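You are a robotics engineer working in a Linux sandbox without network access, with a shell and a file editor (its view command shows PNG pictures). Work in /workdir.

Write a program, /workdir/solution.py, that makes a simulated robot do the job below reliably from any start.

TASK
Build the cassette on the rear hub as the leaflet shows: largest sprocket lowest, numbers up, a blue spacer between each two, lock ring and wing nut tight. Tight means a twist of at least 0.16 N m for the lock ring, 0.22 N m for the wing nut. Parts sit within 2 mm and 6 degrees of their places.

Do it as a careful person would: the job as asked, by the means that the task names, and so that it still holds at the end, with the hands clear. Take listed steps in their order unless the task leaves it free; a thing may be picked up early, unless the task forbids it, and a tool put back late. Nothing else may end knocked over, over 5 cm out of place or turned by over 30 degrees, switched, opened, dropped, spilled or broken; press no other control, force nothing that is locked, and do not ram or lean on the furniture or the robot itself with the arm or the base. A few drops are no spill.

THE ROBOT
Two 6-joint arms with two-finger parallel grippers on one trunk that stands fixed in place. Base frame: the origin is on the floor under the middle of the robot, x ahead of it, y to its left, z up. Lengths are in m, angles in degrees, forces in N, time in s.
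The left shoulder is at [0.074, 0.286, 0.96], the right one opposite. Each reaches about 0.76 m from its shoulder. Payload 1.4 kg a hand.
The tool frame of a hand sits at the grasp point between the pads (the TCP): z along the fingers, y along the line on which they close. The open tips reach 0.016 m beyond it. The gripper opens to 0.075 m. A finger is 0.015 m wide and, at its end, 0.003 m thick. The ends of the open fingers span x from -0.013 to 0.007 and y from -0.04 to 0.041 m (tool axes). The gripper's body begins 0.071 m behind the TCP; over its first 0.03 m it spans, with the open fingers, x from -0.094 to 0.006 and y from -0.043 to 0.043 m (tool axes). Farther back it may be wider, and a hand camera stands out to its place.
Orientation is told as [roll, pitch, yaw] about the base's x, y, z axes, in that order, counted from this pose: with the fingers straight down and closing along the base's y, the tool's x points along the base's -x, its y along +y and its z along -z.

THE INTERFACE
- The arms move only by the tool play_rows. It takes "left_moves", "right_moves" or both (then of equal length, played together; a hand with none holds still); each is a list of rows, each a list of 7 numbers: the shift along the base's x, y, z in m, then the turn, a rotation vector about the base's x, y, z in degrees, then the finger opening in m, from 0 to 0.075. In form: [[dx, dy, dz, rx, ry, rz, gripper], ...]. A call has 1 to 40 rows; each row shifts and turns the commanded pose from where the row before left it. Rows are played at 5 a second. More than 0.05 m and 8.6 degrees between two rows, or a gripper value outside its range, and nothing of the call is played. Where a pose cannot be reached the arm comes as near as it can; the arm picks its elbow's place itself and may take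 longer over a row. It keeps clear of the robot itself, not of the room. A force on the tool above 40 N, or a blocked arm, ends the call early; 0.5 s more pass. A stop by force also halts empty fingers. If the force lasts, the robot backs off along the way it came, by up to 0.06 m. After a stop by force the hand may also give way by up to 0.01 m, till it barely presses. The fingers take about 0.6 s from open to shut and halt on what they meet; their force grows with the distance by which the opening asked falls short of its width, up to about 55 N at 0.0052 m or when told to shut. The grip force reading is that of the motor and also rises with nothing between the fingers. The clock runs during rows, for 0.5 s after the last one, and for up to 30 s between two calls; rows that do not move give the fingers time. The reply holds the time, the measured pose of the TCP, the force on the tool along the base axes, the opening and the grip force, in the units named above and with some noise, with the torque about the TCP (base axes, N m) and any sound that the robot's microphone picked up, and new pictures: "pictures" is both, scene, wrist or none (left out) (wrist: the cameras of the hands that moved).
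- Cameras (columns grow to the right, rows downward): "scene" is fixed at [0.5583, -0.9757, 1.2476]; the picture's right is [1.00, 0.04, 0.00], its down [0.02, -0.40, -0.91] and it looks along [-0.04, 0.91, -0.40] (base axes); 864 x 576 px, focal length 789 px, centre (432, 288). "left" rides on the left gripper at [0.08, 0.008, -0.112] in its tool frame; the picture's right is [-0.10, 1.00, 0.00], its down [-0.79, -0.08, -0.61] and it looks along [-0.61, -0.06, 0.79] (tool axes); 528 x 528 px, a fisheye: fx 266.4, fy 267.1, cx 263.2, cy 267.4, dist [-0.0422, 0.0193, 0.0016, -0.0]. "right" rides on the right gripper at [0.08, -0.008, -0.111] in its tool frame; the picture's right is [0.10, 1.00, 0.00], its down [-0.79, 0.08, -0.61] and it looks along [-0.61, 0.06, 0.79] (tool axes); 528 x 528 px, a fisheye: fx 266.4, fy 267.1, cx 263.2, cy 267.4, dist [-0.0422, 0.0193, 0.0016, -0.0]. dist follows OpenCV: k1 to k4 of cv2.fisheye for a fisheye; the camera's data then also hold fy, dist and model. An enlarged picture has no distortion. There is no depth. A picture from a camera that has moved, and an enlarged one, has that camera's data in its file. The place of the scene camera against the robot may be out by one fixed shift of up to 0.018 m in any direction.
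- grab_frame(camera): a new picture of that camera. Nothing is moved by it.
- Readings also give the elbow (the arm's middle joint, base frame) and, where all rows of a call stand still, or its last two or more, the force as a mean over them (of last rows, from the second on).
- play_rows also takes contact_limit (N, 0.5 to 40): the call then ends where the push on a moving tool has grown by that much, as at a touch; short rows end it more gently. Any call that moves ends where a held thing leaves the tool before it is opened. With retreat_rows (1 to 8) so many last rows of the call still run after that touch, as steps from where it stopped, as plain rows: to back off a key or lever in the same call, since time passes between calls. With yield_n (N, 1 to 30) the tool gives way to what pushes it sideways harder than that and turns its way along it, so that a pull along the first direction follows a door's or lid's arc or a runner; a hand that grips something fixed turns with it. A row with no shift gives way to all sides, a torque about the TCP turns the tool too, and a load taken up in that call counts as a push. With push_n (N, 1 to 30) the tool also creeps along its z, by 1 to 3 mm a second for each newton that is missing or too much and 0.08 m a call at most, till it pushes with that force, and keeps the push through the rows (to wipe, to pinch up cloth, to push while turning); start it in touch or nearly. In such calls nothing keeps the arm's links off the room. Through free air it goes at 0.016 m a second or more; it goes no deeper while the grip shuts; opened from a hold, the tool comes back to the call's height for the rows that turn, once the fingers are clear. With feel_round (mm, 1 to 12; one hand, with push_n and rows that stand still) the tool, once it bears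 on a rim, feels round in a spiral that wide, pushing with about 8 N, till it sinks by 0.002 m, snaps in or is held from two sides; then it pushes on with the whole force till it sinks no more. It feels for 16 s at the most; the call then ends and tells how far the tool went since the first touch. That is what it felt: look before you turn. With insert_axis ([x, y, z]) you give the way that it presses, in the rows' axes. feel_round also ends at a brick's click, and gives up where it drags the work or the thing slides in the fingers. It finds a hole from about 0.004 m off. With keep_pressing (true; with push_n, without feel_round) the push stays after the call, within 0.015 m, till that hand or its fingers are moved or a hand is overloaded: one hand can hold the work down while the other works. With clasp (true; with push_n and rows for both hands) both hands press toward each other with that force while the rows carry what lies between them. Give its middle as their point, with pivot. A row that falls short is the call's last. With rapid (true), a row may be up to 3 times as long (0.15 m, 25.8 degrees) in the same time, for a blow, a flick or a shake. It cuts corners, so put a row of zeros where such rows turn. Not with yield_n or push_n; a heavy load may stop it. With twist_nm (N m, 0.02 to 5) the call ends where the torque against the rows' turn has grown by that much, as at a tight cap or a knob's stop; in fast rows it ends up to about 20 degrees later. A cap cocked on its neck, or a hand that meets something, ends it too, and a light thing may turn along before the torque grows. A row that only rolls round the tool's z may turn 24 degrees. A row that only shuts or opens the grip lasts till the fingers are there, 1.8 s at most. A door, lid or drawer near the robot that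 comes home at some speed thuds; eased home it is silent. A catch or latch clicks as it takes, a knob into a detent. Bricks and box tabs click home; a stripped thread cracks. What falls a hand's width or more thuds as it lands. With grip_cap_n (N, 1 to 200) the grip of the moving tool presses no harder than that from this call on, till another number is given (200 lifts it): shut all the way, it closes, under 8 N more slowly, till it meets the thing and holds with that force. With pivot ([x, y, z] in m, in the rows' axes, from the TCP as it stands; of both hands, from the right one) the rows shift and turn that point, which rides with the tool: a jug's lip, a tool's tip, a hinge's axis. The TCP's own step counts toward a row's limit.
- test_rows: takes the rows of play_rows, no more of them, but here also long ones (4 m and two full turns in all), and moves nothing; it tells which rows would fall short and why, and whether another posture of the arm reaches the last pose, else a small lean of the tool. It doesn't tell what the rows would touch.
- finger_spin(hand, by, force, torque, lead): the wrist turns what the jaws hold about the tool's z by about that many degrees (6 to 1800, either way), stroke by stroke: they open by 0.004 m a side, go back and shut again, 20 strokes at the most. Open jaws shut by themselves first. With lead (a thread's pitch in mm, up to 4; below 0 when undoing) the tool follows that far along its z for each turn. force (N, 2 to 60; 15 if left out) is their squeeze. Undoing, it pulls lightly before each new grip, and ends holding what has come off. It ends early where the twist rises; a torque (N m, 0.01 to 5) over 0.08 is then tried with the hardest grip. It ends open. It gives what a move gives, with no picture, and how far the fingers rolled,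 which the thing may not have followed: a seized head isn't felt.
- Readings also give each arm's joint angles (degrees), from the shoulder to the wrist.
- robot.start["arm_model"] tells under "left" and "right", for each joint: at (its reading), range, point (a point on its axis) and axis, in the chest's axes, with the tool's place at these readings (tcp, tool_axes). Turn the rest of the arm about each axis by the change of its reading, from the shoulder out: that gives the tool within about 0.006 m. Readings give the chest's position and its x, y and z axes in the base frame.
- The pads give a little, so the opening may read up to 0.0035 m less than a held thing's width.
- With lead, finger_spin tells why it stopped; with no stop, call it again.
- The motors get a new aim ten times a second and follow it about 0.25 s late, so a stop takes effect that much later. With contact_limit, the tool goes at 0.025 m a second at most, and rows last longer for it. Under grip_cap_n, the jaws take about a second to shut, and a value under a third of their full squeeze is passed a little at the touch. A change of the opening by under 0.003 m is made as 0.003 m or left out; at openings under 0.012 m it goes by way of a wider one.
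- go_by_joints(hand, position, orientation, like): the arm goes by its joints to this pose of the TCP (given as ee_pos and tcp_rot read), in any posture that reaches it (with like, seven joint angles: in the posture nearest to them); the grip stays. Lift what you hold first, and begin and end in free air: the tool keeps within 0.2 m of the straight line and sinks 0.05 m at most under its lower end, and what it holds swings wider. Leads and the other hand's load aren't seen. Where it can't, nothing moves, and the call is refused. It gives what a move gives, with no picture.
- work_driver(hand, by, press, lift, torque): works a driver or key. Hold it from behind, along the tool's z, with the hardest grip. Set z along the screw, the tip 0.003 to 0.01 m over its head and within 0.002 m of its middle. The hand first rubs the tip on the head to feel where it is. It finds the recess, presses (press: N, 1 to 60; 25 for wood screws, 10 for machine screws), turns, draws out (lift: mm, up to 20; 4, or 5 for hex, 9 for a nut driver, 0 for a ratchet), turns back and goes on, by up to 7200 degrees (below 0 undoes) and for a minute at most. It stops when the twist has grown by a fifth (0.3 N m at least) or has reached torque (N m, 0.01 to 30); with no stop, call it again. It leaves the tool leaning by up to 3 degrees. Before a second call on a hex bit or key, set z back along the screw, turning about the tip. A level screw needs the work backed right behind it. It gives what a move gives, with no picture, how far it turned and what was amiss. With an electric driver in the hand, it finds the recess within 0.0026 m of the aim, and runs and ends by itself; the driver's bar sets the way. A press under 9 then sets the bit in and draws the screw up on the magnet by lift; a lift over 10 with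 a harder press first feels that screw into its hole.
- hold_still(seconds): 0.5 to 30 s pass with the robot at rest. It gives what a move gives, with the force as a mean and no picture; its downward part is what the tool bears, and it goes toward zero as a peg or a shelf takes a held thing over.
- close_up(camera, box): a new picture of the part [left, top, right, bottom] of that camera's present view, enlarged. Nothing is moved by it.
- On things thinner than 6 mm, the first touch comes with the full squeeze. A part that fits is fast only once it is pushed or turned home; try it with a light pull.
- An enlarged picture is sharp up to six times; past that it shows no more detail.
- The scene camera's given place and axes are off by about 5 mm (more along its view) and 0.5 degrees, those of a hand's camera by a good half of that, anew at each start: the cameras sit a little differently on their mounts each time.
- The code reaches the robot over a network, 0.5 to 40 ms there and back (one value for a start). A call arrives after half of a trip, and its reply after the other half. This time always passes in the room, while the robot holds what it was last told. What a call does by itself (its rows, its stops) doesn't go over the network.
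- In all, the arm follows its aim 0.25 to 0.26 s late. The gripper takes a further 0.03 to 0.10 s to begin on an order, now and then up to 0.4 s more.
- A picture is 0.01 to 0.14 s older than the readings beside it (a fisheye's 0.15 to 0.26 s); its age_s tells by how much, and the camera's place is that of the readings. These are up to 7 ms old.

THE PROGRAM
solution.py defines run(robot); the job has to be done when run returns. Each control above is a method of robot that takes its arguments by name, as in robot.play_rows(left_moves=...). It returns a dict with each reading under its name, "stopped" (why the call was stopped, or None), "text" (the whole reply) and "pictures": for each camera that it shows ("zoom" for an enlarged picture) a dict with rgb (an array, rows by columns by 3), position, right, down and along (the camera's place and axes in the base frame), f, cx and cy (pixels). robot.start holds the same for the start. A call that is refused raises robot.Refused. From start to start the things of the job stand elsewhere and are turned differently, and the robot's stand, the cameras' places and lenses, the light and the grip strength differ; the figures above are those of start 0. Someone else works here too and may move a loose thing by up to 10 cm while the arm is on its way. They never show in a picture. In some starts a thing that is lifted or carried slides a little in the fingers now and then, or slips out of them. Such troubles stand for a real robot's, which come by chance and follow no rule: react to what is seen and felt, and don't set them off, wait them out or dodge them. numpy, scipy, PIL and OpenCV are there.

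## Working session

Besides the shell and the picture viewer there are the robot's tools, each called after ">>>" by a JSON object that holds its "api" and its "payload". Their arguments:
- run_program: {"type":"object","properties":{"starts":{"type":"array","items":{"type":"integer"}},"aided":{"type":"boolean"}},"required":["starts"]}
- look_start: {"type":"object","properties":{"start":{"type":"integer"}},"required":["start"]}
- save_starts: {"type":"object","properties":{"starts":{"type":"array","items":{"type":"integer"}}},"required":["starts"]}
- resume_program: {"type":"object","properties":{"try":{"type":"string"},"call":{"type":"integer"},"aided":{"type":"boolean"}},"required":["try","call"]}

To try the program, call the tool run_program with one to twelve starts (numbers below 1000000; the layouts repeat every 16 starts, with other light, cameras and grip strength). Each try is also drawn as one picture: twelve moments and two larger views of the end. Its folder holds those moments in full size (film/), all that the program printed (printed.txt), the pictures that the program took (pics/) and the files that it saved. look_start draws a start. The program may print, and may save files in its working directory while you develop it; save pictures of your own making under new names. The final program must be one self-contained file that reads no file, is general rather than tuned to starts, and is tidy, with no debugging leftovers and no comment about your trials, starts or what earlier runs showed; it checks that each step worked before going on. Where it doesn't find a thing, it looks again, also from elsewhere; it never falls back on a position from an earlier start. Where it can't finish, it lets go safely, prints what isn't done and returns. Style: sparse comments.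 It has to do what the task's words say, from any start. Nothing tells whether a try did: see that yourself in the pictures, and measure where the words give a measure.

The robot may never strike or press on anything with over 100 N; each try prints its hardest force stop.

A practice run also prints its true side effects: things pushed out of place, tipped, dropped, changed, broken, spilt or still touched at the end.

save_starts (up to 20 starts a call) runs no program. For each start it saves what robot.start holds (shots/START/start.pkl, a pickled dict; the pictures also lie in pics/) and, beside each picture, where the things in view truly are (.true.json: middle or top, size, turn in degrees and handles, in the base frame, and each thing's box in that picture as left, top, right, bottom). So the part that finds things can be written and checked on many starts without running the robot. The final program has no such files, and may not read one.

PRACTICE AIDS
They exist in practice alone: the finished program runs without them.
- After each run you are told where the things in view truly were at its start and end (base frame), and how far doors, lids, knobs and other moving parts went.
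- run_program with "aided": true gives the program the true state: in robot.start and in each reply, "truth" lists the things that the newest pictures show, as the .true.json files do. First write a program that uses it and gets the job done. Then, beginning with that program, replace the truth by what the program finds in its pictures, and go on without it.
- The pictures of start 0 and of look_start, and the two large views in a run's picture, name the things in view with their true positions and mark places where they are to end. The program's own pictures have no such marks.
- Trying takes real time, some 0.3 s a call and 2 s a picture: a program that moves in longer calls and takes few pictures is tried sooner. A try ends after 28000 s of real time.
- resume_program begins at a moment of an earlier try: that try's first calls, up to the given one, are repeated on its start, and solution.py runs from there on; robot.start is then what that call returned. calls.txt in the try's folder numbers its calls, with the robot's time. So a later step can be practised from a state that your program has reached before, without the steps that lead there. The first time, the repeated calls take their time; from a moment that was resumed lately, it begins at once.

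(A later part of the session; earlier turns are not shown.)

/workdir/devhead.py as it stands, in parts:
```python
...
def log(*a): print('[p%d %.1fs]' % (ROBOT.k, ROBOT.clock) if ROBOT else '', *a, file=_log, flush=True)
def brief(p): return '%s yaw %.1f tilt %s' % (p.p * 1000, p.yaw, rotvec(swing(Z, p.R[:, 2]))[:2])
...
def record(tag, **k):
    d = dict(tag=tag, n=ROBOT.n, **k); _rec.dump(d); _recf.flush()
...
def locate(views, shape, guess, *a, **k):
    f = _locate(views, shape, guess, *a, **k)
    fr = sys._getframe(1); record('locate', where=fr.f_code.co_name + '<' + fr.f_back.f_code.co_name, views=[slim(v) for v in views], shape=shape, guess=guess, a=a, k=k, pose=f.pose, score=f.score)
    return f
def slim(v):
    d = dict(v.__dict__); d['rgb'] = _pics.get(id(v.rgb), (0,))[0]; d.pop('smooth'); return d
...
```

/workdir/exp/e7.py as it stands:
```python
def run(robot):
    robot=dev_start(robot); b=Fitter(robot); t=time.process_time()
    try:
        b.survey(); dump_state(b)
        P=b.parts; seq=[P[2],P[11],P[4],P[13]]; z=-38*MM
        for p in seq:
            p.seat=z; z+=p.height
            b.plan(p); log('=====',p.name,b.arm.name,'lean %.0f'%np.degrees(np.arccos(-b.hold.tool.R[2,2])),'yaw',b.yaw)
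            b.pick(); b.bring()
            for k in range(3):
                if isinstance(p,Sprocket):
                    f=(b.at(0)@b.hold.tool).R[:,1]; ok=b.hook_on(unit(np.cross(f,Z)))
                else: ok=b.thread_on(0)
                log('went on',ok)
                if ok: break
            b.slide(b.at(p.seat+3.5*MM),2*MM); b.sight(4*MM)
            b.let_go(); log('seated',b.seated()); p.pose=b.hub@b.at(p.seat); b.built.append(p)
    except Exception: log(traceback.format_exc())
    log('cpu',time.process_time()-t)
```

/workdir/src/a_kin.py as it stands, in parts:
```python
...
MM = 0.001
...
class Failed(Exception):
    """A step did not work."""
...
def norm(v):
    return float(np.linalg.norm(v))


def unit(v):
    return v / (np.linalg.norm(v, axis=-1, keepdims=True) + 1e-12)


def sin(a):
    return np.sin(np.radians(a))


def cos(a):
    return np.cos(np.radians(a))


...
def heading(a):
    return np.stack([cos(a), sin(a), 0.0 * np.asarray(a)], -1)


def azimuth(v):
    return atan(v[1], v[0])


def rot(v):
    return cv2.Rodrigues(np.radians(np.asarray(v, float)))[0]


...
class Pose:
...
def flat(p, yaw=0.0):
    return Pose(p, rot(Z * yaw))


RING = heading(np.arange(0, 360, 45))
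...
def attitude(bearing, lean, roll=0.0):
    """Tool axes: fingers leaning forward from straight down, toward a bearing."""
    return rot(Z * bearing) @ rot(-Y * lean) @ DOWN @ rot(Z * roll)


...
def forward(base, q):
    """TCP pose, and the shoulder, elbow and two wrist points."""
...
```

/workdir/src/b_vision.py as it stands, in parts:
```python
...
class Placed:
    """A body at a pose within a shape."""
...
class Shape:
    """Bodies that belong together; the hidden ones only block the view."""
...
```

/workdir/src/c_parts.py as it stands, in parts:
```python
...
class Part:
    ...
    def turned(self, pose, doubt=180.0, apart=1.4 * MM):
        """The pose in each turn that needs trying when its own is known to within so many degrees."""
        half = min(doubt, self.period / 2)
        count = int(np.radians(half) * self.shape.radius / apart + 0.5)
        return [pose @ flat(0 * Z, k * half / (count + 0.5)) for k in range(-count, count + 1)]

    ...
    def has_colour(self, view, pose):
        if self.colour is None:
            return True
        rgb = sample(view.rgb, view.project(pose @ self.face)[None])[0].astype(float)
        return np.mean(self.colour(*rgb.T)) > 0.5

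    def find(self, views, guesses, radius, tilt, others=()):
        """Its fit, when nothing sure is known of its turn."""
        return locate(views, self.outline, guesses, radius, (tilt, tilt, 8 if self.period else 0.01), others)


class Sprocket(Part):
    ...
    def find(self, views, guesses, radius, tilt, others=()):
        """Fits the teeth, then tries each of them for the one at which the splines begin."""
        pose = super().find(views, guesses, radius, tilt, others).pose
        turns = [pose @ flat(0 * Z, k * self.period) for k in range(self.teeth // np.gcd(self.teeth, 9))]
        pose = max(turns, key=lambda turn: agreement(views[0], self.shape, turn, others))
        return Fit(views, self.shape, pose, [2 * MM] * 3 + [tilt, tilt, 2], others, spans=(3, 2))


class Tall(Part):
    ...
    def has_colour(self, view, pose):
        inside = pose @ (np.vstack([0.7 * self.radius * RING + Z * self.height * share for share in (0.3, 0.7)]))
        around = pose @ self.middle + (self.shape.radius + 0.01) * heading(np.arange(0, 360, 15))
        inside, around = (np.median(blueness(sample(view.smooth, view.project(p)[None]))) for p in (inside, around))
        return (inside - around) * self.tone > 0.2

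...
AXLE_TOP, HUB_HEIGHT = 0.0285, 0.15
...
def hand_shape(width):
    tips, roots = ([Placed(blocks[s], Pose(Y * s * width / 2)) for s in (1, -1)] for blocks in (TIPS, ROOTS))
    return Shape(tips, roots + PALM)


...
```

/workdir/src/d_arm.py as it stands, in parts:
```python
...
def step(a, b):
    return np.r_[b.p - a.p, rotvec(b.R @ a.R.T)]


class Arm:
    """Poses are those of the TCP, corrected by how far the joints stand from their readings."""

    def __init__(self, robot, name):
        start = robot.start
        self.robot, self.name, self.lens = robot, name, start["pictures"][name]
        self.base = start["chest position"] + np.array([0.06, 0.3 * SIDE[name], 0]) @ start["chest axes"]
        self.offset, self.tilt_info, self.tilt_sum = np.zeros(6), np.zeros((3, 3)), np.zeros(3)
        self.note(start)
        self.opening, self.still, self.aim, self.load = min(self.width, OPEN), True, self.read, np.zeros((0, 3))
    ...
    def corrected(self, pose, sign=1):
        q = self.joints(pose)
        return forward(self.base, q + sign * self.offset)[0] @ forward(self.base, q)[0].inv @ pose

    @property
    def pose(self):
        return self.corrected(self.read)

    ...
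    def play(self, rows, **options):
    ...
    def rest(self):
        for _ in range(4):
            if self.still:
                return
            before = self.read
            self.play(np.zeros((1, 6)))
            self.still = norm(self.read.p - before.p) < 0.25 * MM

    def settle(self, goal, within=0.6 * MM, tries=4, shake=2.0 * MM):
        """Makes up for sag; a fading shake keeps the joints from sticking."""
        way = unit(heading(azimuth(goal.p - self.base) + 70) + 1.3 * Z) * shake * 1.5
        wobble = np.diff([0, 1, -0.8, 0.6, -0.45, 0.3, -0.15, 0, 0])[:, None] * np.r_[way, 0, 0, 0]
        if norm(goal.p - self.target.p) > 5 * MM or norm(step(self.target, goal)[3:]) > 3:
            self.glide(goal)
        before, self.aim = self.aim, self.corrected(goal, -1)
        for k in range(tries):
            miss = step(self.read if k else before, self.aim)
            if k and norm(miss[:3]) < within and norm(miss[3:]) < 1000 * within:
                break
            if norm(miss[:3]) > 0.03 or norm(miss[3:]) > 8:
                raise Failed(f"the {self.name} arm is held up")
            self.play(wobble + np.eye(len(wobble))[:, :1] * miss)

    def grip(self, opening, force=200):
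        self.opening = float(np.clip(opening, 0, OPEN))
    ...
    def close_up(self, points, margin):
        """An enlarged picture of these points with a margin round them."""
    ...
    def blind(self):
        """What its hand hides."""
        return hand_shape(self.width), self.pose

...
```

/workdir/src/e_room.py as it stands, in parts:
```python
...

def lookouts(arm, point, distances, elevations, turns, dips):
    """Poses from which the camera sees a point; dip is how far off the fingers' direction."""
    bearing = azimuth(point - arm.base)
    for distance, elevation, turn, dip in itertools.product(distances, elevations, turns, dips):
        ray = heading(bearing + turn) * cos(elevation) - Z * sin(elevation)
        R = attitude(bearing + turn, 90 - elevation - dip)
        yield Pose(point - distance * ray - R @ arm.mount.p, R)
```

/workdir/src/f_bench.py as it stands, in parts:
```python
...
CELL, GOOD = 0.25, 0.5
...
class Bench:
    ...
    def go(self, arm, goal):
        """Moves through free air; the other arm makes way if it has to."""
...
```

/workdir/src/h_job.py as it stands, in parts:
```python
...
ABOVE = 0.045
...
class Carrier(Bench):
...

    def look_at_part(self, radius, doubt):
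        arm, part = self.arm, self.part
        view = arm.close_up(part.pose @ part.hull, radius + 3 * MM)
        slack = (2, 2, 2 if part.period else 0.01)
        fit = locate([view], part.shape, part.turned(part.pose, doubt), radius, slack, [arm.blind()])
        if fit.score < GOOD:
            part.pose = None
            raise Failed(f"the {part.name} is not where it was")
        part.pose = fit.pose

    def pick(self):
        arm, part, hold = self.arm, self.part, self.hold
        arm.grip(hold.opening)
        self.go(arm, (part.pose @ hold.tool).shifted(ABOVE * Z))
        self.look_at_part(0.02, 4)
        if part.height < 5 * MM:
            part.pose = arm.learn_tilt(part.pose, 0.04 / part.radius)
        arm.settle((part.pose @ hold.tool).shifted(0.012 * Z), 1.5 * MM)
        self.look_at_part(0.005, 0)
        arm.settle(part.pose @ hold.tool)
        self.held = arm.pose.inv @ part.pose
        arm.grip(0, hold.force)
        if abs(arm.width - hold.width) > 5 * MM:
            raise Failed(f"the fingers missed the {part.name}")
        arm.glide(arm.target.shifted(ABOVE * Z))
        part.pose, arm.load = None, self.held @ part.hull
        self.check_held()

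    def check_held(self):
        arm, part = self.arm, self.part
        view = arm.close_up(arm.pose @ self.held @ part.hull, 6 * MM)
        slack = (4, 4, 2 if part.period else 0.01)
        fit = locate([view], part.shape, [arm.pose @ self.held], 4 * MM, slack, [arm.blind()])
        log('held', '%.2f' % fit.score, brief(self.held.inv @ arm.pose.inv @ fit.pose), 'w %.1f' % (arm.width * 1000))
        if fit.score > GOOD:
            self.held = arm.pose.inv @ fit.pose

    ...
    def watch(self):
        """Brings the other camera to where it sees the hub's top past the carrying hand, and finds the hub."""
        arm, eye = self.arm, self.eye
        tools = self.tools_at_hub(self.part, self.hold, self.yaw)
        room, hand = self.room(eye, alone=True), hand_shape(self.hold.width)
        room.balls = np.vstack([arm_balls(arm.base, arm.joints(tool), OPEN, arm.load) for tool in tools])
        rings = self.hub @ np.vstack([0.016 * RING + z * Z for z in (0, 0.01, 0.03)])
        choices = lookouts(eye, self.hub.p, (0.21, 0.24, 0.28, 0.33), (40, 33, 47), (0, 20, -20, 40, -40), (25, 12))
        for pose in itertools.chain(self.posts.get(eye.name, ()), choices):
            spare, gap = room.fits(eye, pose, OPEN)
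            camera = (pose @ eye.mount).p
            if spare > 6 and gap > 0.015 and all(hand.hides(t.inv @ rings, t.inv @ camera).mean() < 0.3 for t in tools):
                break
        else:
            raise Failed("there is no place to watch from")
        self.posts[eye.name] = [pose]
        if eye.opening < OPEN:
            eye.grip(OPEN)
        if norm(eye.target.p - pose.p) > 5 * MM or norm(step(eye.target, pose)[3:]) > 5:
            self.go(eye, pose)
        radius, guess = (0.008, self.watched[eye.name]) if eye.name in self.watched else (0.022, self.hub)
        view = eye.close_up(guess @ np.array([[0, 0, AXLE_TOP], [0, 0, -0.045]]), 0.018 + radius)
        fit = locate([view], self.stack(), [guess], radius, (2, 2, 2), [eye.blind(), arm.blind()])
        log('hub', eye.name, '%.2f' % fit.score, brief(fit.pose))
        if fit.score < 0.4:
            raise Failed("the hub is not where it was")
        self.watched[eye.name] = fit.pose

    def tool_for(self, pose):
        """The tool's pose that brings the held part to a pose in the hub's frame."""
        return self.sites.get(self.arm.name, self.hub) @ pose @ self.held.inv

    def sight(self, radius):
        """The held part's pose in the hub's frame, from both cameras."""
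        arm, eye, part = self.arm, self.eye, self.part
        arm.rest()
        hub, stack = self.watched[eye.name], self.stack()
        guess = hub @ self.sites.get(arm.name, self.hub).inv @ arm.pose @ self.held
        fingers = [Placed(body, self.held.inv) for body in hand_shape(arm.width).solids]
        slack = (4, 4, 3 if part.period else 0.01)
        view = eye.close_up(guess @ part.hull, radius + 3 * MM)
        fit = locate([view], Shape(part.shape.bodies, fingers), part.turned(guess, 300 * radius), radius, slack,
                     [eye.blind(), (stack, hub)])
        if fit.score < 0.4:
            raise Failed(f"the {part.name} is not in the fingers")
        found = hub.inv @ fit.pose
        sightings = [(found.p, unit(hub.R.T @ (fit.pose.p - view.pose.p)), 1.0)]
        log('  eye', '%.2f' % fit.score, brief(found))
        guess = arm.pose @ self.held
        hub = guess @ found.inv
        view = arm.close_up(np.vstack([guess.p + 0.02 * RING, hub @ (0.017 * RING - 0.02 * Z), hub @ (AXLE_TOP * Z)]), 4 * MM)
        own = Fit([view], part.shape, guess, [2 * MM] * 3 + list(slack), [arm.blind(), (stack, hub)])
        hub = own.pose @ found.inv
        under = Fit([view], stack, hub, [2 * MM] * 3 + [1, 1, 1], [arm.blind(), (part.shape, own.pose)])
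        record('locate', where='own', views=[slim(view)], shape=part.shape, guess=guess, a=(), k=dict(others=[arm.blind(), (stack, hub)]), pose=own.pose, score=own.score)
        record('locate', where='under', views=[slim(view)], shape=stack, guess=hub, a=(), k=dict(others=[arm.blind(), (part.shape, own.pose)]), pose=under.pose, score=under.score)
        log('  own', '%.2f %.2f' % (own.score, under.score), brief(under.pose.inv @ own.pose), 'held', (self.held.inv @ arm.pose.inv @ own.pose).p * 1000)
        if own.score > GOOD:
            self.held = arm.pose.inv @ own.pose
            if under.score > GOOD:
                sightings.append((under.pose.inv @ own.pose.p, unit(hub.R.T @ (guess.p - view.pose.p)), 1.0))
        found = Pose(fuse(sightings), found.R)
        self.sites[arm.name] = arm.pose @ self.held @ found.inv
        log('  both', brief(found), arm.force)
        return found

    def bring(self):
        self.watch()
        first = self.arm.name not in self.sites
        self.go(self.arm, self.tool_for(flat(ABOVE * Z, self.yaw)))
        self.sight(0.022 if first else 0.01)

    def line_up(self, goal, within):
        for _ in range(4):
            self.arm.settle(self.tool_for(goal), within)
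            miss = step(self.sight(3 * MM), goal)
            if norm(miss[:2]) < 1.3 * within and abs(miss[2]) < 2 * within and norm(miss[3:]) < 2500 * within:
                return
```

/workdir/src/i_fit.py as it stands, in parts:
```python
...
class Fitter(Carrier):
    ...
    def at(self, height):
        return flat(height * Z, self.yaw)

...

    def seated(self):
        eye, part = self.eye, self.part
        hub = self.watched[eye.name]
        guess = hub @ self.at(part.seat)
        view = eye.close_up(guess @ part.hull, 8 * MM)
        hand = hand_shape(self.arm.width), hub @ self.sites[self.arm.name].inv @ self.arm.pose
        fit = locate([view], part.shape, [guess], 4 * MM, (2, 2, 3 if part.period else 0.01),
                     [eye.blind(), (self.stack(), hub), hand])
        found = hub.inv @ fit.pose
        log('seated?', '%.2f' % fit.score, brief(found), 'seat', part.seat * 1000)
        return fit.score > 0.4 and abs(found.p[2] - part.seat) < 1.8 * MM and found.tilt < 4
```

```bash
cd /workdir && python3 - <<'E'
s=open('src/d_arm.py').read()
s=s.replace('''        return forward(self.base, q + sign * self.offset)[0] @ forward(self.base, q)[0].inv @ pose
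''','''        return Pose(pose.p, forward(self.base, q + sign * self.offset)[0].R @ forward(self.base, q)[0].R.T @ pose.R)
''')
s=s.replace('''"""Poses are those of the TCP, corrected by how far the joints stand from their readings."""''','''"""Poses are those of the TCP, their axes corrected by how far the wrist stands from its readings."""''')
s=s.replace('''            self.play(wobble + np.eye(len(wobble))[:, :1] * miss)
''','''            self.play(wobble + np.eye(len(wobble))[:, :1] * miss)
            log('      settle', k, step(self.read, self.aim) * [1000, 1000, 1000, 1, 1, 1])
''')
open('src/d_arm.py','w').write(s)
s=open('src/e_room.py').read()
a=s.index('def lookouts')
s=s[:a]+'''def lookouts(arm, point, distances, elevations, turns, dips, rolls=(0,)):
    """Poses from which the camera sees a point; dip is how far off the fingers' direction."""
    bearing = azimuth(point - arm.base)
    for distance, elevation, turn, dip, roll in itertools.product(distances, elevations, turns, dips, rolls):
        ray = heading(bearing + turn) * cos(elevation) - Z * sin(elevation)
        R = rot(ray * roll) @ attitude(bearing + turn, 90 - elevation - dip)
        yield Pose(point - distance * ray - R @ arm.mount.p, R)
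'''
open('src/e_room.py','w').write(s)
s=open('src/h_job.py').read()
s=s.replace("(0.21, 0.24, 0.28, 0.33), (40, 33, 47), (0, 20, -20, 40, -40), (25, 12))","(0.21, 0.24, 0.28, 0.33), (40, 30, 22), (0, 25, -25), (25, 8), (0, 50, -50, 90, -90))")
a=s.index('    def look_at_part'); b=s.index('    def pick')
s=s[:a]+'''    def find_again(self):
        """Finds the part from above the place where it was seen."""
        arm, part = self.arm, self.part
        view = arm.close_up(part.pose @ part.hull, 0.035)
        for radius in (0.016, 0.035):
            fit = part.find([view], part.turned(part.pose), radius, 3, [arm.blind()])
            if fit.score > GOOD and part.has_colour(view, fit.pose):
                twins = [p for p in self.parts if p.name == part.name and p.pose is not None and p not in self.built]
                min(twins, key=lambda p: norm(p.pose.p - fit.pose.p)).pose = part.pose
                part.pose = fit.pose
                return
        part.pose = None
        raise Failed(f"the {part.name} is not where it was")

    def look_closely(self, pose, radius, tilt):
        arm, part = self.arm, self.part
        view = arm.close_up(pose @ part.hull, radius + 3 * MM)
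        return locate([view], part.shape, [pose], radius, (tilt, tilt, 2 if part.period else 0.01), [arm.blind()])

'''+s[b:]
s=s.replace('''        self.look_at_part(0.02, 4)
''','''        self.find_again()
''')
s=s.replace('''        self.look_at_part(0.005, 0)
''','''        fit = self.look_closely(part.pose, 5 * MM, 2)
        log('close', '%.2f' % fit.score, brief(part.pose.inv @ fit.pose))
        if fit.score < GOOD:
            raise Failed(f"the {part.name} has moved")
        part.pose = fit.pose
''')
a=s.index("        view = arm.close_up(arm.pose @ self.held @ part.hull, 6 * MM)"); b=s.index("        log('held'")
s=s[:a]+"        fit = self.look_closely(arm.pose @ self.held, 4 * MM, 4)\n"+s[b:]
a=s.index('    def sight'); b=s.index('    def line_up')
s=s[:a]+'''    def sight(self, radius):
        """The held part's pose in the hub's frame."""
        arm, part, stack = self.arm, self.part, self.stack()
        arm.rest()
        guess, hub = arm.pose @ self.held, self.sites.get(arm.name, self.hub)
        points = np.vstack([guess @ part.hull, hub @ (0.02 * RING - 0.025 * Z), hub @ (AXLE_TOP * Z)])
        view = arm.close_up(points, radius)
        own = locate([view], part.shape, [guess], 3 * MM, (4, 4, 2 if part.period else 0.01), [arm.blind(), (stack, hub)])
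        if own.score < 0.4:
            raise Failed(f"the {part.name} is not in the fingers")
        self.held = arm.pose.inv @ own.pose
        slack = 2 if radius > 8 * MM else 0.5
        under = locate([view], stack, [hub], radius, [slack] * 3, [arm.blind(), (part.shape, own.pose)], tries=5)
        if under.score < 0.35:
            raise Failed("the hub is not where it was")
        self.sites[arm.name] = under.pose
        found = under.pose.inv @ own.pose
        log('  own', '%.2f %.2f' % (own.score, under.score), brief(found), 'slip', (guess.inv @ own.pose).p * 1000, 'site', (hub.inv @ under.pose).p * 1000, arm.force)
        if DEV_EYE:
            eye = self.eye
            hub = self.watched[eye.name]
            guess = hub @ found
            fingers = [Placed(body, self.held.inv) for body in hand_shape(arm.width).solids]
            v = eye.close_up(guess @ part.hull, 6 * MM)
            fit = locate([v], Shape(part.shape.bodies, fingers), [guess], 4 * MM, (2, 2, 2 if part.period else .01), [eye.blind(), (stack, hub)])
            g = hub.inv @ fit.pose; rays = [unit(hub.R.T @ (fit.pose.p - v.pose.p)), unit(under.pose.R.T @ (own.pose.p - view.pose.p))]
            I = [np.eye(3) - np.outer(r, r) for r in rays]; p = np.linalg.solve(I[0] + I[1], I[0] @ g.p + I[1] @ found.p)
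            log('     eye %.2f' % fit.score, 'tri', p * 1000, 'depth err own %.2f eye %.2f' % ((found.p - p) @ rays[1] * 1000, (g.p - p) @ rays[0] * 1000), 'miss %.2f' % (norm(I[1] @ (found.p - p)) * 2000))
            record('pair', name=part.name, views=[slim(view), slim(v)], hubs=[under.pose, hub], poses=[found, g], stack=stack, hand=(hand_shape(arm.width), found @ self.held.inv))
        return found

    def bring(self):
        if DEV_EYE:
            self.watch()
        first = self.arm.name not in self.sites
        self.go(self.arm, self.tool_for(flat(ABOVE * Z, self.yaw)))
        self.sight(0.022 if first else 0.01)

'''+s[b:]
s=s.replace("miss = step(self.sight(3 * MM), goal)","miss = step(self.sight(4 * MM), goal)")
open('src/h_job.py','w').write(s)
s=open('src/i_fit.py').read()
a=s.index('    def seated')
s=s[:a]+'''    def seated(self):
        arm, part, stack = self.arm, self.part, self.stack()
        hub = self.sites[arm.name]
        view = arm.close_up(np.vstack([hub @ self.at(part.seat) @ part.hull, hub @ (AXLE_TOP * Z)]), 6 * MM)
        hub = locate([view], stack, [hub], 4 * MM, [0.5] * 3, [arm.blind(), (part.shape, hub @ self.at(part.seat))]).pose
        fit = locate([view], part.shape, [hub @ self.at(part.seat)], 3 * MM, (2, 2, 3 if part.period else 0.01),
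                     [arm.blind(), (stack, hub)])
        found = hub.inv @ fit.pose
        log('seated?', '%.2f' % fit.score, brief(found), 'seat', part.seat * 1000)
        return fit.score > 0.4 and abs(found.p[2] - part.seat) < 1.8 * MM and found.tilt < 4
'''
open('src/i_fit.py','w').write(s)
E
echo "DEV_EYE = True" >> devhead.py; ./mk.sh exp/e7.py
cat > lg.sh <<'E'
#!/bin/sh
# lg.sh run [grep -v pattern]
grep -v -E '^\s+(\^|~|File|[a-z_.]+\(|raise)' runs/$1/log.txt | grep -v -E "${2:-zzzz}" | sed -E 's/ +/ /g; s/\[ /[/g; s/ \]/]/g' | cut -c1-${W:-190}
E
chmod +x lg.sh
```

```text
(no output)
```

>>> {"api": "run_program", "payload": {"starts": [7,0,2], "aided": true}}

```text
start 7: the program ran to its end; ended at 174 s after 174 calls; force stops 0; side effects: cs cog is still touched; picture: runs/020_start7/film.png
truly, at the start (base frame, m): rear hub middle [0.39, 0.15, 0.829], turned -90.0 degrees; spoke guard middle [0.429, 0.489, 0.762], turned -99.0 degrees; thirty-two tooth sprocket middle [0.406, 0.331, 0.762], turned -99.0 degrees; spacer middle [0.424, -0.062, 0.764], turned -92.0 degrees; twenty-eight tooth sprocket middle [0.272, 0.517, 0.762], turned -99.0 degrees; spacer middle [0.421, -0.142, 0.764], turned -92.0 degrees; twenty-four tooth sprocket middle [0.241, 0.355, 0.762], turned -99.0 degrees; spacer middle [0.327, 0.026, 0.764], turned -92.0 degrees; twenty-one tooth sprocket middle [0.509, 0.009, 0.762], turned -92.0 degrees; spacer middle [0.349, -0.045, 0.764], turned -92.0 degrees; eighteen tooth sprocket middle [0.506, -0.221, 0.762], turned -92.0 degrees; spacer middle [0.355, -0.115, 0.764], turned -92.0 degrees; sixteen tooth sprocket middle [0.512, -0.109, 0.762], turned -92.0 degrees; spacer middle [0.34, -0.184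, 0.764], turned -92.0 degrees; fourteen tooth sprocket middle [0.403, 0.022, 0.762], turned -92.0 degrees; spacer middle [0.278, -0.027, 0.764], turned -92.0 degrees
truly, at the end (base frame, m): rear hub middle [0.39, 0.15, 0.829], turned -90.0 degrees; spoke guard middle [0.429, 0.489, 0.762], turned -99.0 degrees; thirty-two tooth sprocket middle [0.406, 0.331, 0.762], turned -99.0 degrees; spacer middle [0.424, -0.062, 0.764], turned -92.0 degrees; twenty-eight tooth sprocket middle [0.272, 0.517, 0.762], turned -99.0 degrees; spacer middle [0.421, -0.142, 0.764], turned -92.0 degrees; twenty-four tooth sprocket middle [0.241, 0.355, 0.762], turned -99.0 degrees; spacer middle [0.327, 0.026, 0.764], turned -92.0 degrees; twenty-one tooth sprocket middle [0.509, 0.009, 0.762], turned -92.0 degrees; spacer middle [0.349, -0.045, 0.764], turned -92.0 degrees; eighteen tooth sprocket middle [0.506, -0.221, 0.762], turned -92.0 degrees; spacer middle [0.355, -0.115, 0.764], turned -92.0 degrees; sixteen tooth sprocket middle [0.509, -0.109, 0.8], turned -92.0 degrees; spacer middle [0.34, -0.184, 0.764], turned -92.0 degrees; fourteen tooth sprocket middle [0.403, 0.022, 0.762], turned -92.0 degrees; spacer middle [0.389, 0.15, 0.853], turned -173.0 degrees

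start 0: the program ran to its end; ended at 345 s after 334 calls; force stops 0; side effects: cs cog is still touched; picture: runs/020_start0/film.png
truly, at the start (base frame, m): rear hub middle [0.544, 0.0, 0.829], turned -90.0 degrees; spoke guard middle [0.65, 0.346, 0.762], turned -88.0 degrees; thirty-two tooth sprocket middle [0.655, 0.186, 0.762], turned -88.0 degrees; spacer middle [0.535, -0.211, 0.764], turned -90.0 degrees; twenty-eight tooth sprocket middle [0.49, 0.346, 0.762], turned -88.0 degrees; spacer middle [0.535, -0.291, 0.764], turned -90.0 degrees; twenty-four tooth sprocket middle [0.489, 0.181, 0.762], turned -88.0 degrees; spacer middle [0.435, -0.126, 0.764], turned -90.0 degrees; twenty-one tooth sprocket middle [0.618, -0.137, 0.762], turned -90.0 degrees; spacer middle [0.46, -0.196, 0.764], turned -90.0 degrees; eighteen tooth sprocket middle [0.622, -0.367, 0.762], turned -90.0 degrees; spacer middle [0.468, -0.266, 0.764], turned -90.0 degrees; sixteen tooth sprocket middle [0.625, -0.255, 0.762], turned -90.0 degrees; spacer middle [0.455, -0.336, 0.764], turned -90.0 degrees; fourteen tooth sprocket middle [0.512, -0.127, 0.762], turned -90.0 degrees; spacer middle [0.388, -0.181, 0.764], turned -90.0 degrees
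truly, at the end (base frame, m): rear hub middle [0.544, 0.0, 0.829], turned -90.0 degrees; spoke guard middle [0.65, 0.346, 0.762], turned -88.0 degrees; thirty-two tooth sprocket middle [0.655, 0.186, 0.762], turned -88.0 degrees; spacer middle [0.535, -0.211, 0.764], turned -90.0 degrees; twenty-eight tooth sprocket middle [0.49, 0.346, 0.762], turned -88.0 degrees; spacer middle [0.535, -0.291, 0.764], turned -90.0 degrees; twenty-four tooth sprocket middle [0.489, 0.181, 0.762], turned -88.0 degrees; spacer middle [0.435, -0.126, 0.764], turned -90.0 degrees; twenty-one tooth sprocket middle [0.618, -0.137, 0.762], turned -90.0 degrees; spacer middle [0.46, -0.196, 0.764], turned -90.0 degrees; eighteen tooth sprocket middle [0.622, -0.367, 0.762], turned -90.0 degrees; spacer middle [0.468, -0.266, 0.764], turned -90.0 degrees; sixteen tooth sprocket middle [0.553, 0.008, 0.89], turned -50.0 degrees; spacer middle [0.455, -0.336, 0.764], turned -90.0 degrees; fourteen tooth sprocket middle [0.512, -0.127, 0.762], turned -90.0 degrees; spacer middle [0.545, -0.001, 0.853], turned -77.0 degrees

start 2: the program ran to its end; ended at 213 s after 200 calls; force stops 0; side effects: none; picture: runs/020_start2/film.png
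truly, at the start (base frame, m): rear hub middle [0.49, 0.2, 0.829], turned -90.0 degrees; spoke guard middle [0.584, 0.533, 0.762], turned -89.0 degrees; thirty-two tooth sprocket middle [0.587, 0.373, 0.762], turned -89.0 degrees; spacer middle [0.485, -0.011, 0.764], turned -90.0 degrees; twenty-eight tooth sprocket middle [0.425, 0.536, 0.762], turned -89.0 degrees; spacer middle [0.485, -0.091, 0.764], turned -90.0 degrees; twenty-four tooth sprocket middle [0.421, 0.37, 0.762], turned -89.0 degrees; spacer middle [0.385, 0.074, 0.764], turned -90.0 degrees; twenty-one tooth sprocket middle [0.568, 0.063, 0.762], turned -90.0 degrees; spacer middle [0.41, 0.004, 0.764], turned -90.0 degrees; eighteen tooth sprocket middle [0.572, -0.167, 0.762], turned -90.0 degrees; spacer middle [0.418, -0.066, 0.764], turned -90.0 degrees; sixteen tooth sprocket middle [0.575, -0.055, 0.762], turned -90.0 degrees; spacer middle [0.405, -0.136, 0.764], turned -90.0 degrees; fourteen tooth sprocket middle [0.462, 0.073, 0.762], turned -90.0 degrees; spacer middle [0.338, 0.019, 0.764], turned -90.0 degrees
truly, at the end (base frame, m): rear hub middle [0.49, 0.2, 0.829], turned -90.0 degrees; spoke guard middle [0.584, 0.533, 0.762], turned -89.0 degrees; thirty-two tooth sprocket middle [0.587, 0.373, 0.762], turned -89.0 degrees; spacer middle [0.484, -0.01, 0.764], turned -90.0 degrees; twenty-eight tooth sprocket middle [0.425, 0.536, 0.762], turned -89.0 degrees; spacer middle [0.484, -0.09, 0.764], turned -90.0 degrees; twenty-four tooth sprocket middle [0.421, 0.37, 0.762], turned -89.0 degrees; spacer middle [0.491, 0.199, 0.853], turned -71.0 degrees; twenty-one tooth sprocket middle [0.567, 0.064, 0.762], turned -90.0 degrees; spacer middle [0.409, 0.005, 0.764],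 turned -90.0 degrees; eighteen tooth sprocket middle [0.572, -0.166, 0.762], turned -90.0 degrees; spacer middle [0.417, -0.065, 0.764], turned -90.0 degrees; sixteen tooth sprocket middle [0.576, -0.058, 0.762], turned -99.0 degrees; spacer middle [0.404, -0.135, 0.764], turned -90.0 degrees; fourteen tooth sprocket middle [0.461, 0.073, 0.762], turned -90.0 degrees; spacer middle [0.337, 0.02, 0.764], turned -90.0 degrees
```

```bash
cd /workdir && ./lg.sh 020_start7 | head -75; for s in 0 2; do echo == $s; ./lg.sh 020_start$s settle | head -50; done
```

```text
[p58 53.4s] ===== spacer left lean 0 yaw 10
[p59 64.2s] settle 0 [0.29 0.27 -1.91 0.26 0.03 0.12]
[p59 66.3s] settle 1 [-0.41 -0.03 0.69 0.1 -0.1 0.02]
[p60 67.0s] close 0.84 [1.62 0.49 0.4] yaw -0.0 tilt [0.02 0.06]
[p60 69.9s] settle 0 [1.22 -0.05 1.07 -0.02 -0.16 0.12]
[p60 72.0s] settle 1 [-0.98 0.85 -0.43 0.06 -0.1 0.02]
[p60 74.2s] settle 2 [0.22 -0.55 1.57 -0.02 -0.16 0.12]
[p60 76.3s] settle 3 [0.52 -0.45 1.77 -0.15 -0. -0.28]
[p61 80.6s] held 0.88 [0.46 -0.49 0.18] yaw -0.1 tilt [-0.08 0.45] w 40.6
[p62 91.8s] hub right 0.75 [389.57 151.12 889.48] yaw -90.5 tilt [1.3 0.26]
[p63 99.6s] own 0.85 0.81 [-5.58 -2.78 46.83] yaw 10.5 tilt [1.88 -1.11] slip [0.05 0.11 0.51] site [2.57 1.24 0.39] [-1.2 0.7 0.]
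[p64 99.6s] eye 0.86 tri [-5.48 -2.75 46.79] depth err own -0.06 eye 0.67 miss 0.17
[p64 103.5s] settle 0 [-0.01 -1.4 -0.17 0.21 0.28 -0.53]
[p64 105.6s] settle 1 [-0.21 -0.3 -0.17 0.21 0.28 -0.13]
[p65 106.4s] own 0.84 0.60 [-0.18 -0.42 4.45] yaw 10.1 tilt [0.21 -0.23] slip [0.37 0.16 0.2] site [0.25 0.9 -0.08] [0.3 0. -0.3]
[p66 106.4s] eye 0.69 tri [-0.21 -0.43 4.45] depth err own 0.01 eye -0.84 miss 0.05
[p67 110.0s] own 0.81 0.68 [0.9 1.11 0.2] yaw 10.1 tilt [0.55 -0.37] slip [0.37 0.01 0.3] site [0.33 0.15 -0.32] [2.3 -0.3 3.9]
[p68 110.0s] eye 0.59 tri [0.91 1.12 0.2] depth err own -0.00 eye -0.14 miss 0.03
[p68 110.0s] went on False
[p68 113.3s] settle 0 [-0.66 0.26 -0.51 0.17 0.26 0.13]
[p68 115.4s] settle 1 [0.64 -0.44 0.99 -0.22 -0.33 -0.09]
[p68 117.5s] settle 2 [-0.96 0.36 1.29 0.04 0.11 -0.07]
[p68 119.7s] settle 3 [1.44 -0.44 0.29 -0.08 -0.18 0.12]
[p69 120.4s] own 0.83 0.65 [-0.21 -1.26 3.4] yaw 9.9 tilt [-0.13 0.08] slip [-0.02 0.13 0.24] site [-0.26 -0.11 0.51] [0.1 -0.2 -0.4]
[p70 120.4s] eye 0.71 tri [-0.25 -1.2 3.51] depth err own 0.13 eye -0.22 miss 0.02
[p70 122.7s] settle 0 [0.78 -0.3 0.02 -0.02 -0.05 0.09]
[p70 124.9s] settle 1 [-0.72 0.8 -1.68 0.11 0.24 0.2]
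[p70 127.0s] settle 2 [0.18 -0.4 -0.48 0.12 -0.04 -0.2]
[p70 129.1s] settle 3 [0.88 -0.3 0.62 0.06 -0.11 0.09]
[p71 129.8s] own 0.83 0.63 [0.07 -0.71 3.53] yaw 9.9 tilt [-0.14 -0.14] slip [-0.07 0.29 -0.06] site [-0.46 0.07 -0.23] [-0.9 1. 0.2]
[p72 129.8s] eye 0.71 tri [0.09 -0.67 3.57] depth err own 0.04 eye 0.42 miss 0.08
[p72 132.2s] settle 0 [0.14 0.37 -0.21 0.06 -0.14 0.12]
[p73 132.9s] own 0.84 0.67 [0.43 -0.08 4.47] yaw 9.8 tilt [-0.11 -0.15] slip [0.18 0.2 0.32] site [0.1 0.13 0.06] [-1. 0.9 -0.5]
[p74 132.9s] eye 0.73 tri [0.43 -0.06 4.49] depth err own 0.02 eye -0.22 miss 0.02
[p75 136.6s] own 0.83 0.64 [0.25 -0.03 -3.94] yaw 9.7 tilt [-0.19 0.02] slip [0.04 -0.24 0.05] site [-0.14 -0.18 -0.27] [-0.5 -0.1 0.7]
[p76 136.6s] eye 0.56 tri [0.29 -0.03 -3.97] depth err own -0.04 eye -0.35 miss 0.04
[p76 136.6s] went on True
[p77 141.3s] own 0.85 0.61 [-0.05 0.03 -32.78] yaw 9.8 tilt [0.71 0.44] slip [0.36 0.24 0.61] site [0.62 0.76 0.47] [0.6 -1.3 1.]
[p78 141.3s] eye 0.55 tri [1.18 -1.88 -36.51] depth err own -4.34 eye -1.31 miss 1.04
[p79 145.3s] seated? 0.76 [-0.11 0.11 -37.99] yaw 10.0 tilt [-0.36 -0.18] seat -38.0
[p79 145.3s] seated True
[p79 145.3s] ===== 16-tooth sprocket right lean 40 yaw 40.0
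[p80 162.5s] settle 0 [-0.87 -0.33 -1.61 -0.14 0.15 0.11]
[p80 164.6s] settle 1 [0.53 0.37 0.19 -0.05 -0.14 0.11]
[p81 165.3s] close 0.91 [0.06 -0.03 0.11] yaw 0.0 tilt [0.02 0.04]
[p81 168.2s] settle 0 [0.19 -0.3 0.49 -0.02 -0.16 0.13]
[p81 170.4s] settle 1 [0.09 -0.4 0.39 0.03 -0.04 -0.2]
[p82 173.7s] held 0.86 [-1.36 -0.47 -0.08] yaw 0.1 tilt [0.06 0.18] w 66.7
[p82 173.7s] Traceback (most recent call last):
<run_path>.Failed: there is no place to watch from

[p82 173.7s] cpu 24.910427827
== 0
[p61 57.8s] ===== spacer right lean 44 yaw 100
[p63 68.9s] close 0.73 [-0.33 -1.2 0.08] yaw -0.0 tilt [0.02 -0.03]
[p64 77.5s] held 0.91 [1.59 -0.24 0.5] yaw -0.2 tilt [0.14 -0.37] w 39.8
[p65 84.0s] hub left 0.78 [538.94 -4.05 902.03] yaw -91.0 tilt [0.86 -0.73]
[p66 88.2s] own 0.85 0.83 [20.13 -1.95 42.65] yaw 99.4 tilt [-0.12 -1.17] slip [-0.3 0. 0.16] site [-21.59 1.12 4.89] [-3.3 -2. -0.5]
[p67 88.2s] eye 0.79 tri [19.98 -1.71 42.57] depth err own -0.30 eye 0.80 miss 0.01
[p68 97.2s] own 0.87 0.65 [-0.64 0.23 4.23] yaw 99.8 tilt [-0.01 -0.35] slip [0.03 0.19 -0.06] site [0.72 -0.21 -0.25] [-0.7 -0.5 -0.4]
[p69 97.2s] eye 0.72 tri [-0.73 0.37 4.18] depth err own -0.18 eye -0.27 miss 0.01
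[p70 106.6s] own 0.85 0.63 [-0.61 -0.75 1.63] yaw 100.1 tilt [-0.2 -0.13] slip [0.23 0.05 -0.] site [0.83 0.7 0.64] [-0.2 -0.6 -0.9]
[p71 106.6s] eye 0.75 tri [-0.69 -0.62 1.59] depth err own -0.16 eye -0.79 miss 0.02
[p72 116.1s] own 0.89 0.67 [0.29 -0.52 3.63] yaw 100.3 tilt [-0.04 0.11] slip [-0.09 0.53 0.11] site [-0.58 -0.09 -0.03] [1.3 1.4 0.1]
[p73 116.1s] eye 0.75 tri [0.26 -0.48 3.61] depth err own -0.05 eye 0.17 miss 0.02
[p74 119.2s] own 0.87 0.67 [0.06 -0.15 4.13] yaw 100.2 tilt [0.05 0.19] slip [-0.19 0.29 -0.03] site [0.02 -0.1 -0.12] [1.8 1.2 -0.6]
[p75 119.2s] eye 0.77 tri [-0.02 -0.03 4.09] depth err own -0.15 eye -0.38 miss 0.01
[p76 122.8s] own 0.89 0.62 [-0. -0.07 0.04] yaw 100.1 tilt [0.37 0.32] slip [-0.28 0.02 0.11] site [0.19 -0.01 -0.36] [-0.4 0.1 0.9]
[p77 122.8s] eye 0.72 tri [-0.05 -0. 0.03] depth err own -0.09 eye 1.29 miss 0.01
[p77 122.8s] went on False
[p78 133.0s] own 0.87 0.68 [0.33 0.29 5.81] yaw 100.2 tilt [-0.06 -0.15] slip [-0.26 0.24 0.03] site [-0.73 -0.74 -0.05] [-0.7 -0.4 -0.2]
[p79 133.0s] eye 0.75 tri [0.26 0.4 5.79] depth err own -0.13 eye -0.43 miss 0.01
[p80 142.4s] own 0.87 0.64 [-0.02 -0.83 2.24] yaw 100.0 tilt [-0.12 -0.04] slip [0.22 0.35 -0.14] site [0.05 0.73 0.14] [0.4 1.2 0.4]
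[p81 142.4s] eye 0.77 tri [-0.07 -0.75 2.21] depth err own -0.09 eye -0.30 miss 0.01
[p82 151.9s] own 0.88 0.68 [-0.55 -0.31 4.76] yaw 100.1 tilt [-0.15 0.01] slip [-0.4 -0.05 0.25] site [0.77 -0.2 0.09] [-0.9 0.2 -0.1]
[p83 151.9s] eye 0.74 tri [-0.61 -0.22 4.72] depth err own -0.11 eye 0.14 miss 0.01
[p84 161.3s] own 0.89 0.67 [0.73 -0.14 3.31] yaw 100.0 tilt [-0.15 -0.13] slip [-0.19 0.1 0.13] site [-0.66 -0.36 -0.05] [0.4 0.9 -0.4]
[p85 161.3s] eye 0.72 tri [0.74 -0.15 3.31] depth err own 0.01 eye 0.80 miss 0.01
[p86 165.0s] own 0.85 0.67 [0.08 0.03 -1.78] yaw 99.7 tilt [-0.04 0.07] slip [0.15 0.34 -0.17] site [-0.35 0.33 -0.55] [1.6 0.4 0.9]
[p87 165.0s] eye 0.67 tri [-0.03 0.16 -1.86] depth err own -0.19 eye -0.64 miss 0.08
[p87 165.0s] went on False
[p88 175.2s] own 0.87 0.66 [-0.29 -1.22 2.91] yaw 100.0 tilt [0.01 -0.16] slip [-0.16 -0.07 -0.02] site [0.8 0.08 0.81] [0.9 -0.1 -0.8]
[p89 175.2s] eye 0.75 tri [-0.34 -1.15 2.9] depth err own -0.09 eye -0.76 miss 0.02
[p90 184.6s] own 0.89 0.69 [1.08 -0.44 4.06] yaw 100.3 tilt [-0.19 0.08] slip [-0.13 -0.22 -0.25] site [-0.26 -0.17 -0.54] [-0.8 -0.2 0.4]
[p91 184.6s] eye 0.71 tri [0.98 -0.3 4.] depth err own -0.19 eye -0.25 miss 0.03
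[p92 194.0s] own 0.89 0.68 [0.37 -0.02 3.17] yaw 100.2 tilt [-0.02 -0.18] slip [0.05 0.17 0.27] site [-0.07 -0.02 0.3] [-0.9 -0.8 -0.3]
[p93 194.0s] eye 0.73 tri [0.44 -0.12 3.21] depth err own 0.13 eye 0.97 miss 0.02
[p94 197.5s] own 0.88 0.68 [-0.09 0.14 -2.76] yaw 100.1 tilt [0.02 -0.08] slip [0.27 -0.01 -0.24] site [0.07 0.25 -0.56] [0.5 0.8 0.3]
[p95 197.5s] eye 0.72 tri [-0.11 0.16 -2.77] depth err own -0.02 eye -0.47 miss 0.03
[p95 197.5s] went on False
[p96 201.9s] own 0.57 0.60 [0.44 -0.6 -32.24] yaw 100.1 tilt [-0.74 -0.65] slip [-0.8 -0.09 0.33] site [-0.19 -0.39 0.15] [-0.1 0.7 2.2]
[p97 201.9s] eye 0.51 tri [-0.14 0.13 -32.61] depth err own -0.99 eye -1.46 miss 0.27
[p98 206.8s] seated? 0.78 [0.19 -0.21 -38.] yaw 100.0 tilt [-0.95 -0.69] seat -38.0
[p98 206.8s] seated True
[p98 206.8s] ===== 16-tooth sprocket right lean 44 yaw 40.0
[p100 219.5s] close 0.88 [-0.82 -0.55 -0.55] yaw 0.2 tilt [0. 0.]
[p101 232.9s] held 0.82 [1.71 -0.19 0.06] yaw -0.1 tilt [0.05 -0.04] w 66.8
[p102 232.9s] hub left 0.74 [539.39 -4.26 901.83] yaw -90.9 tilt [0.86 -0.5]
[p103 236.6s] own 0.86 0.72 [5.03 0.36 49.64] yaw 38.9 tilt [0.58 0.8] slip [-0.06 0.01 0.16] site [-1.36 -0.2 0.25] [-1.3 -1.1 -0.9]
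[p104 236.6s] eye 0.78 tri [4.16 1.35 49.4] depth err own -1.34 eye -0.17 miss 0.10
[p105 247.4s] own 0.86 0.67 [-1.87 -0.16 0.9] yaw 40.1 tilt [-4.1 -3.17] slip [-0.01 -0.21 0.03] site [0.18 0.21 -1.37] [1.4 -0.1 0.]
[p106 247.4s] eye 0.75 tri [-3.04 1.12 0.3] depth err own -1.83 eye -2.10 miss 0.03
[p107 256.9s] own 0.82 0.67 [-2.02 0. 3.88] yaw 40.2 tilt [-4.04 -3.37] slip [-0.02 -0.21 -0.18] site [1.18 0.95 -0.23] [0.4 -0.2 -0.2]
== 2
[p49 42.8s] ===== spacer left lean 16 yaw 110
[p51 55.9s] close 0.77 [0.31 0.49 0.54] yaw 0.0 tilt [0.06 0.13]
[p52 69.5s] held 0.89 [0.17 0.07 -0.98] yaw 0.0 tilt [0.18 -0.35] w 40.3
[p53 78.6s] hub right 0.78 [485.3 205.99 904.58] yaw -90.3 tilt [0.76 -0.32]
[p54 82.5s] own 0.87 0.74 [-1.4 -0.49 41.49] yaw 110.1 tilt [-0.23 -0.41] slip [-0.66 -0.38 0.09] site [1.74 -2.13 4.05] [-2.1 1.1 -1.4]
[p55 82.5s] eye 0.73 tri [-1.27 -0.17 41.29] depth err own -0.39 eye -1.68 miss 0.20
[p56 93.4s] own 0.86 0.69 [0.99 -0.47 3.44] yaw 109.9 tilt [-0.09 -0.06] slip [-0.19 -0.33 -0.01] site [-0.49 0.59 0.] [1.1 0.5 1.3]
[p57 93.4s] eye 0.76 tri [1.07 -0.27 3.35] depth err own -0.22 eye 0.37 miss 0.17
[p58 102.8s] own 0.84 0.69 [0.89 -1.02 2.77] yaw 109.9 tilt [-0.27 -0.02] slip [-0.31 -0.02 0.01] site [-1.31 0.07 0.38] [0.7 -0.2 -0.7]
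[p59 102.8s] eye 0.76 tri [0.96 -0.84 2.7] depth err own -0.19 eye -0.05 miss 0.17
[p60 112.2s] own 0.86 0.68 [-0.74 -1.15 3.12] yaw 110.3 tilt [-0.13 -0.03] slip [-0.33 -0.11 0.12] site [0.66 -0.16 -0.04] [1. 0.2 -0.9]
[p61 112.2s] eye 0.79 tri [-0.66 -0.93 2.98] depth err own -0.27 eye -0.10 miss 0.11
[p62 121.6s] own 0.84 0.76 [-0.22 0.85 5.41] yaw 109.9 tilt [0.36 -0.04] slip [-0.08 -0.25 0.08] site [0.62 0.26 -0.28] [-0.9 0.1 0.3]
[p63 121.6s] eye 0.76 tri [-0.1 1.18 5.23] depth err own -0.38 eye -0.69 miss 0.20
[p64 125.2s] own 0.87 0.68 [0.23 1.56 0.14] yaw 109.8 tilt [0.11 -0.09] slip [-0.27 -0.13 -0.07] site [-0.06 -0.04 -0.3] [2.4 -1. 1.7]
[p65 125.2s] eye 0.75 tri [0.3 1.78 -0.] depth err own -0.27 eye -0.17 miss 0.11
[p65 125.2s] went on False
[p66 135.5s] own 0.84 0.71 [0.8 0.55 4.68] yaw 110.0 tilt [0.03 -0.15] slip [-0.14 -0.19 0.33] site [-0.19 -0.03 0.52] [0. -1.2 0.1]
[p67 135.5s] eye 0.77 tri [0.9 0.86 4.5] depth err own -0.36 eye -0.47 miss 0.16
[p68 145.6s] own 0.85 0.71 [0.29 -0.69 3.] yaw 109.9 tilt [-0.17 0.01] slip [-0.35 -0.63 -0.22] site [-0.17 0.07 -0.33] [0.2 -0.3 0.5]
[p69 145.6s] eye 0.77 tri [0.35 -0.53 2.91] depth err own -0.19 eye 0.89 miss 0.10
[p70 150.8s] own 0.85 0.72 [0.35 0.07 3.71] yaw 109.8 tilt [-0.01 -0.02] slip [-0.22 -0.14 0.07] site [0.1 -0.2 0.38] [0.8 -0.5 -0.3]
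[p71 150.8s] eye 0.76 tri [0.44 0.29 3.6] depth err own -0.26 eye -0.53 miss 0.17
[p72 154.2s] own 0.79 0.67 [0.35 0.06 -4.08] yaw 109.9 tilt [0.19 -0.09] slip [-0.31 -0.16 -0.23] site [-0.39 -0.08 -0.29] [0.4 -0.1 0.2]
[p73 154.2s] eye 0.72 tri [0.38 0.11 -4.08] depth err own -0.05 eye 0.15 miss 0.08
[p73 154.2s] went on True
[p74 158.6s] own 0.71 0.65 [0.37 0.14 -29.97] yaw 110.0 tilt [0.13 -0.11] slip [-0.52 -0.34 -0.1] site [-0.11 0.15 -0.21] [0.1 0.2 1.]
[p75 158.6s] eye 0.79 tri [0.42 0.33 -30.14] depth err own -0.26 eye -0.12 miss 0.00
[p76 163.3s] seated? 0.77 [0.32 -0.23 -37.48] yaw 110.0 tilt [-0.54 -0.17] seat -38.0
[p76 163.3s] seated True
[p76 163.3s] ===== 16-tooth sprocket left lean 48 yaw 40.0
[p78 182.6s] close 0.87 [-0.14 0.59 -0.21] yaw 0.2 tilt [0.11 -0.16]
[p78 194.9s] STOPPED play_rows stopped in row 3 (left hand): the held thing left the tool; the commanded pose is now the measured one
[p79 198.0s] held 0.23 [3.3 1.02 -4.92] yaw -0.4 tilt [0.55 -0.04] w 0.0
[p80 208.8s] hub right 0.67 [486.43 206.65 902.97] yaw -90.2 tilt [0.65 -0.2]
[p81 213.3s] Traceback (most recent call last):
<run_path>.Failed: the 16-tooth sprocket is not in the fingers

[p81 213.3s] cpu 22.76224985
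```

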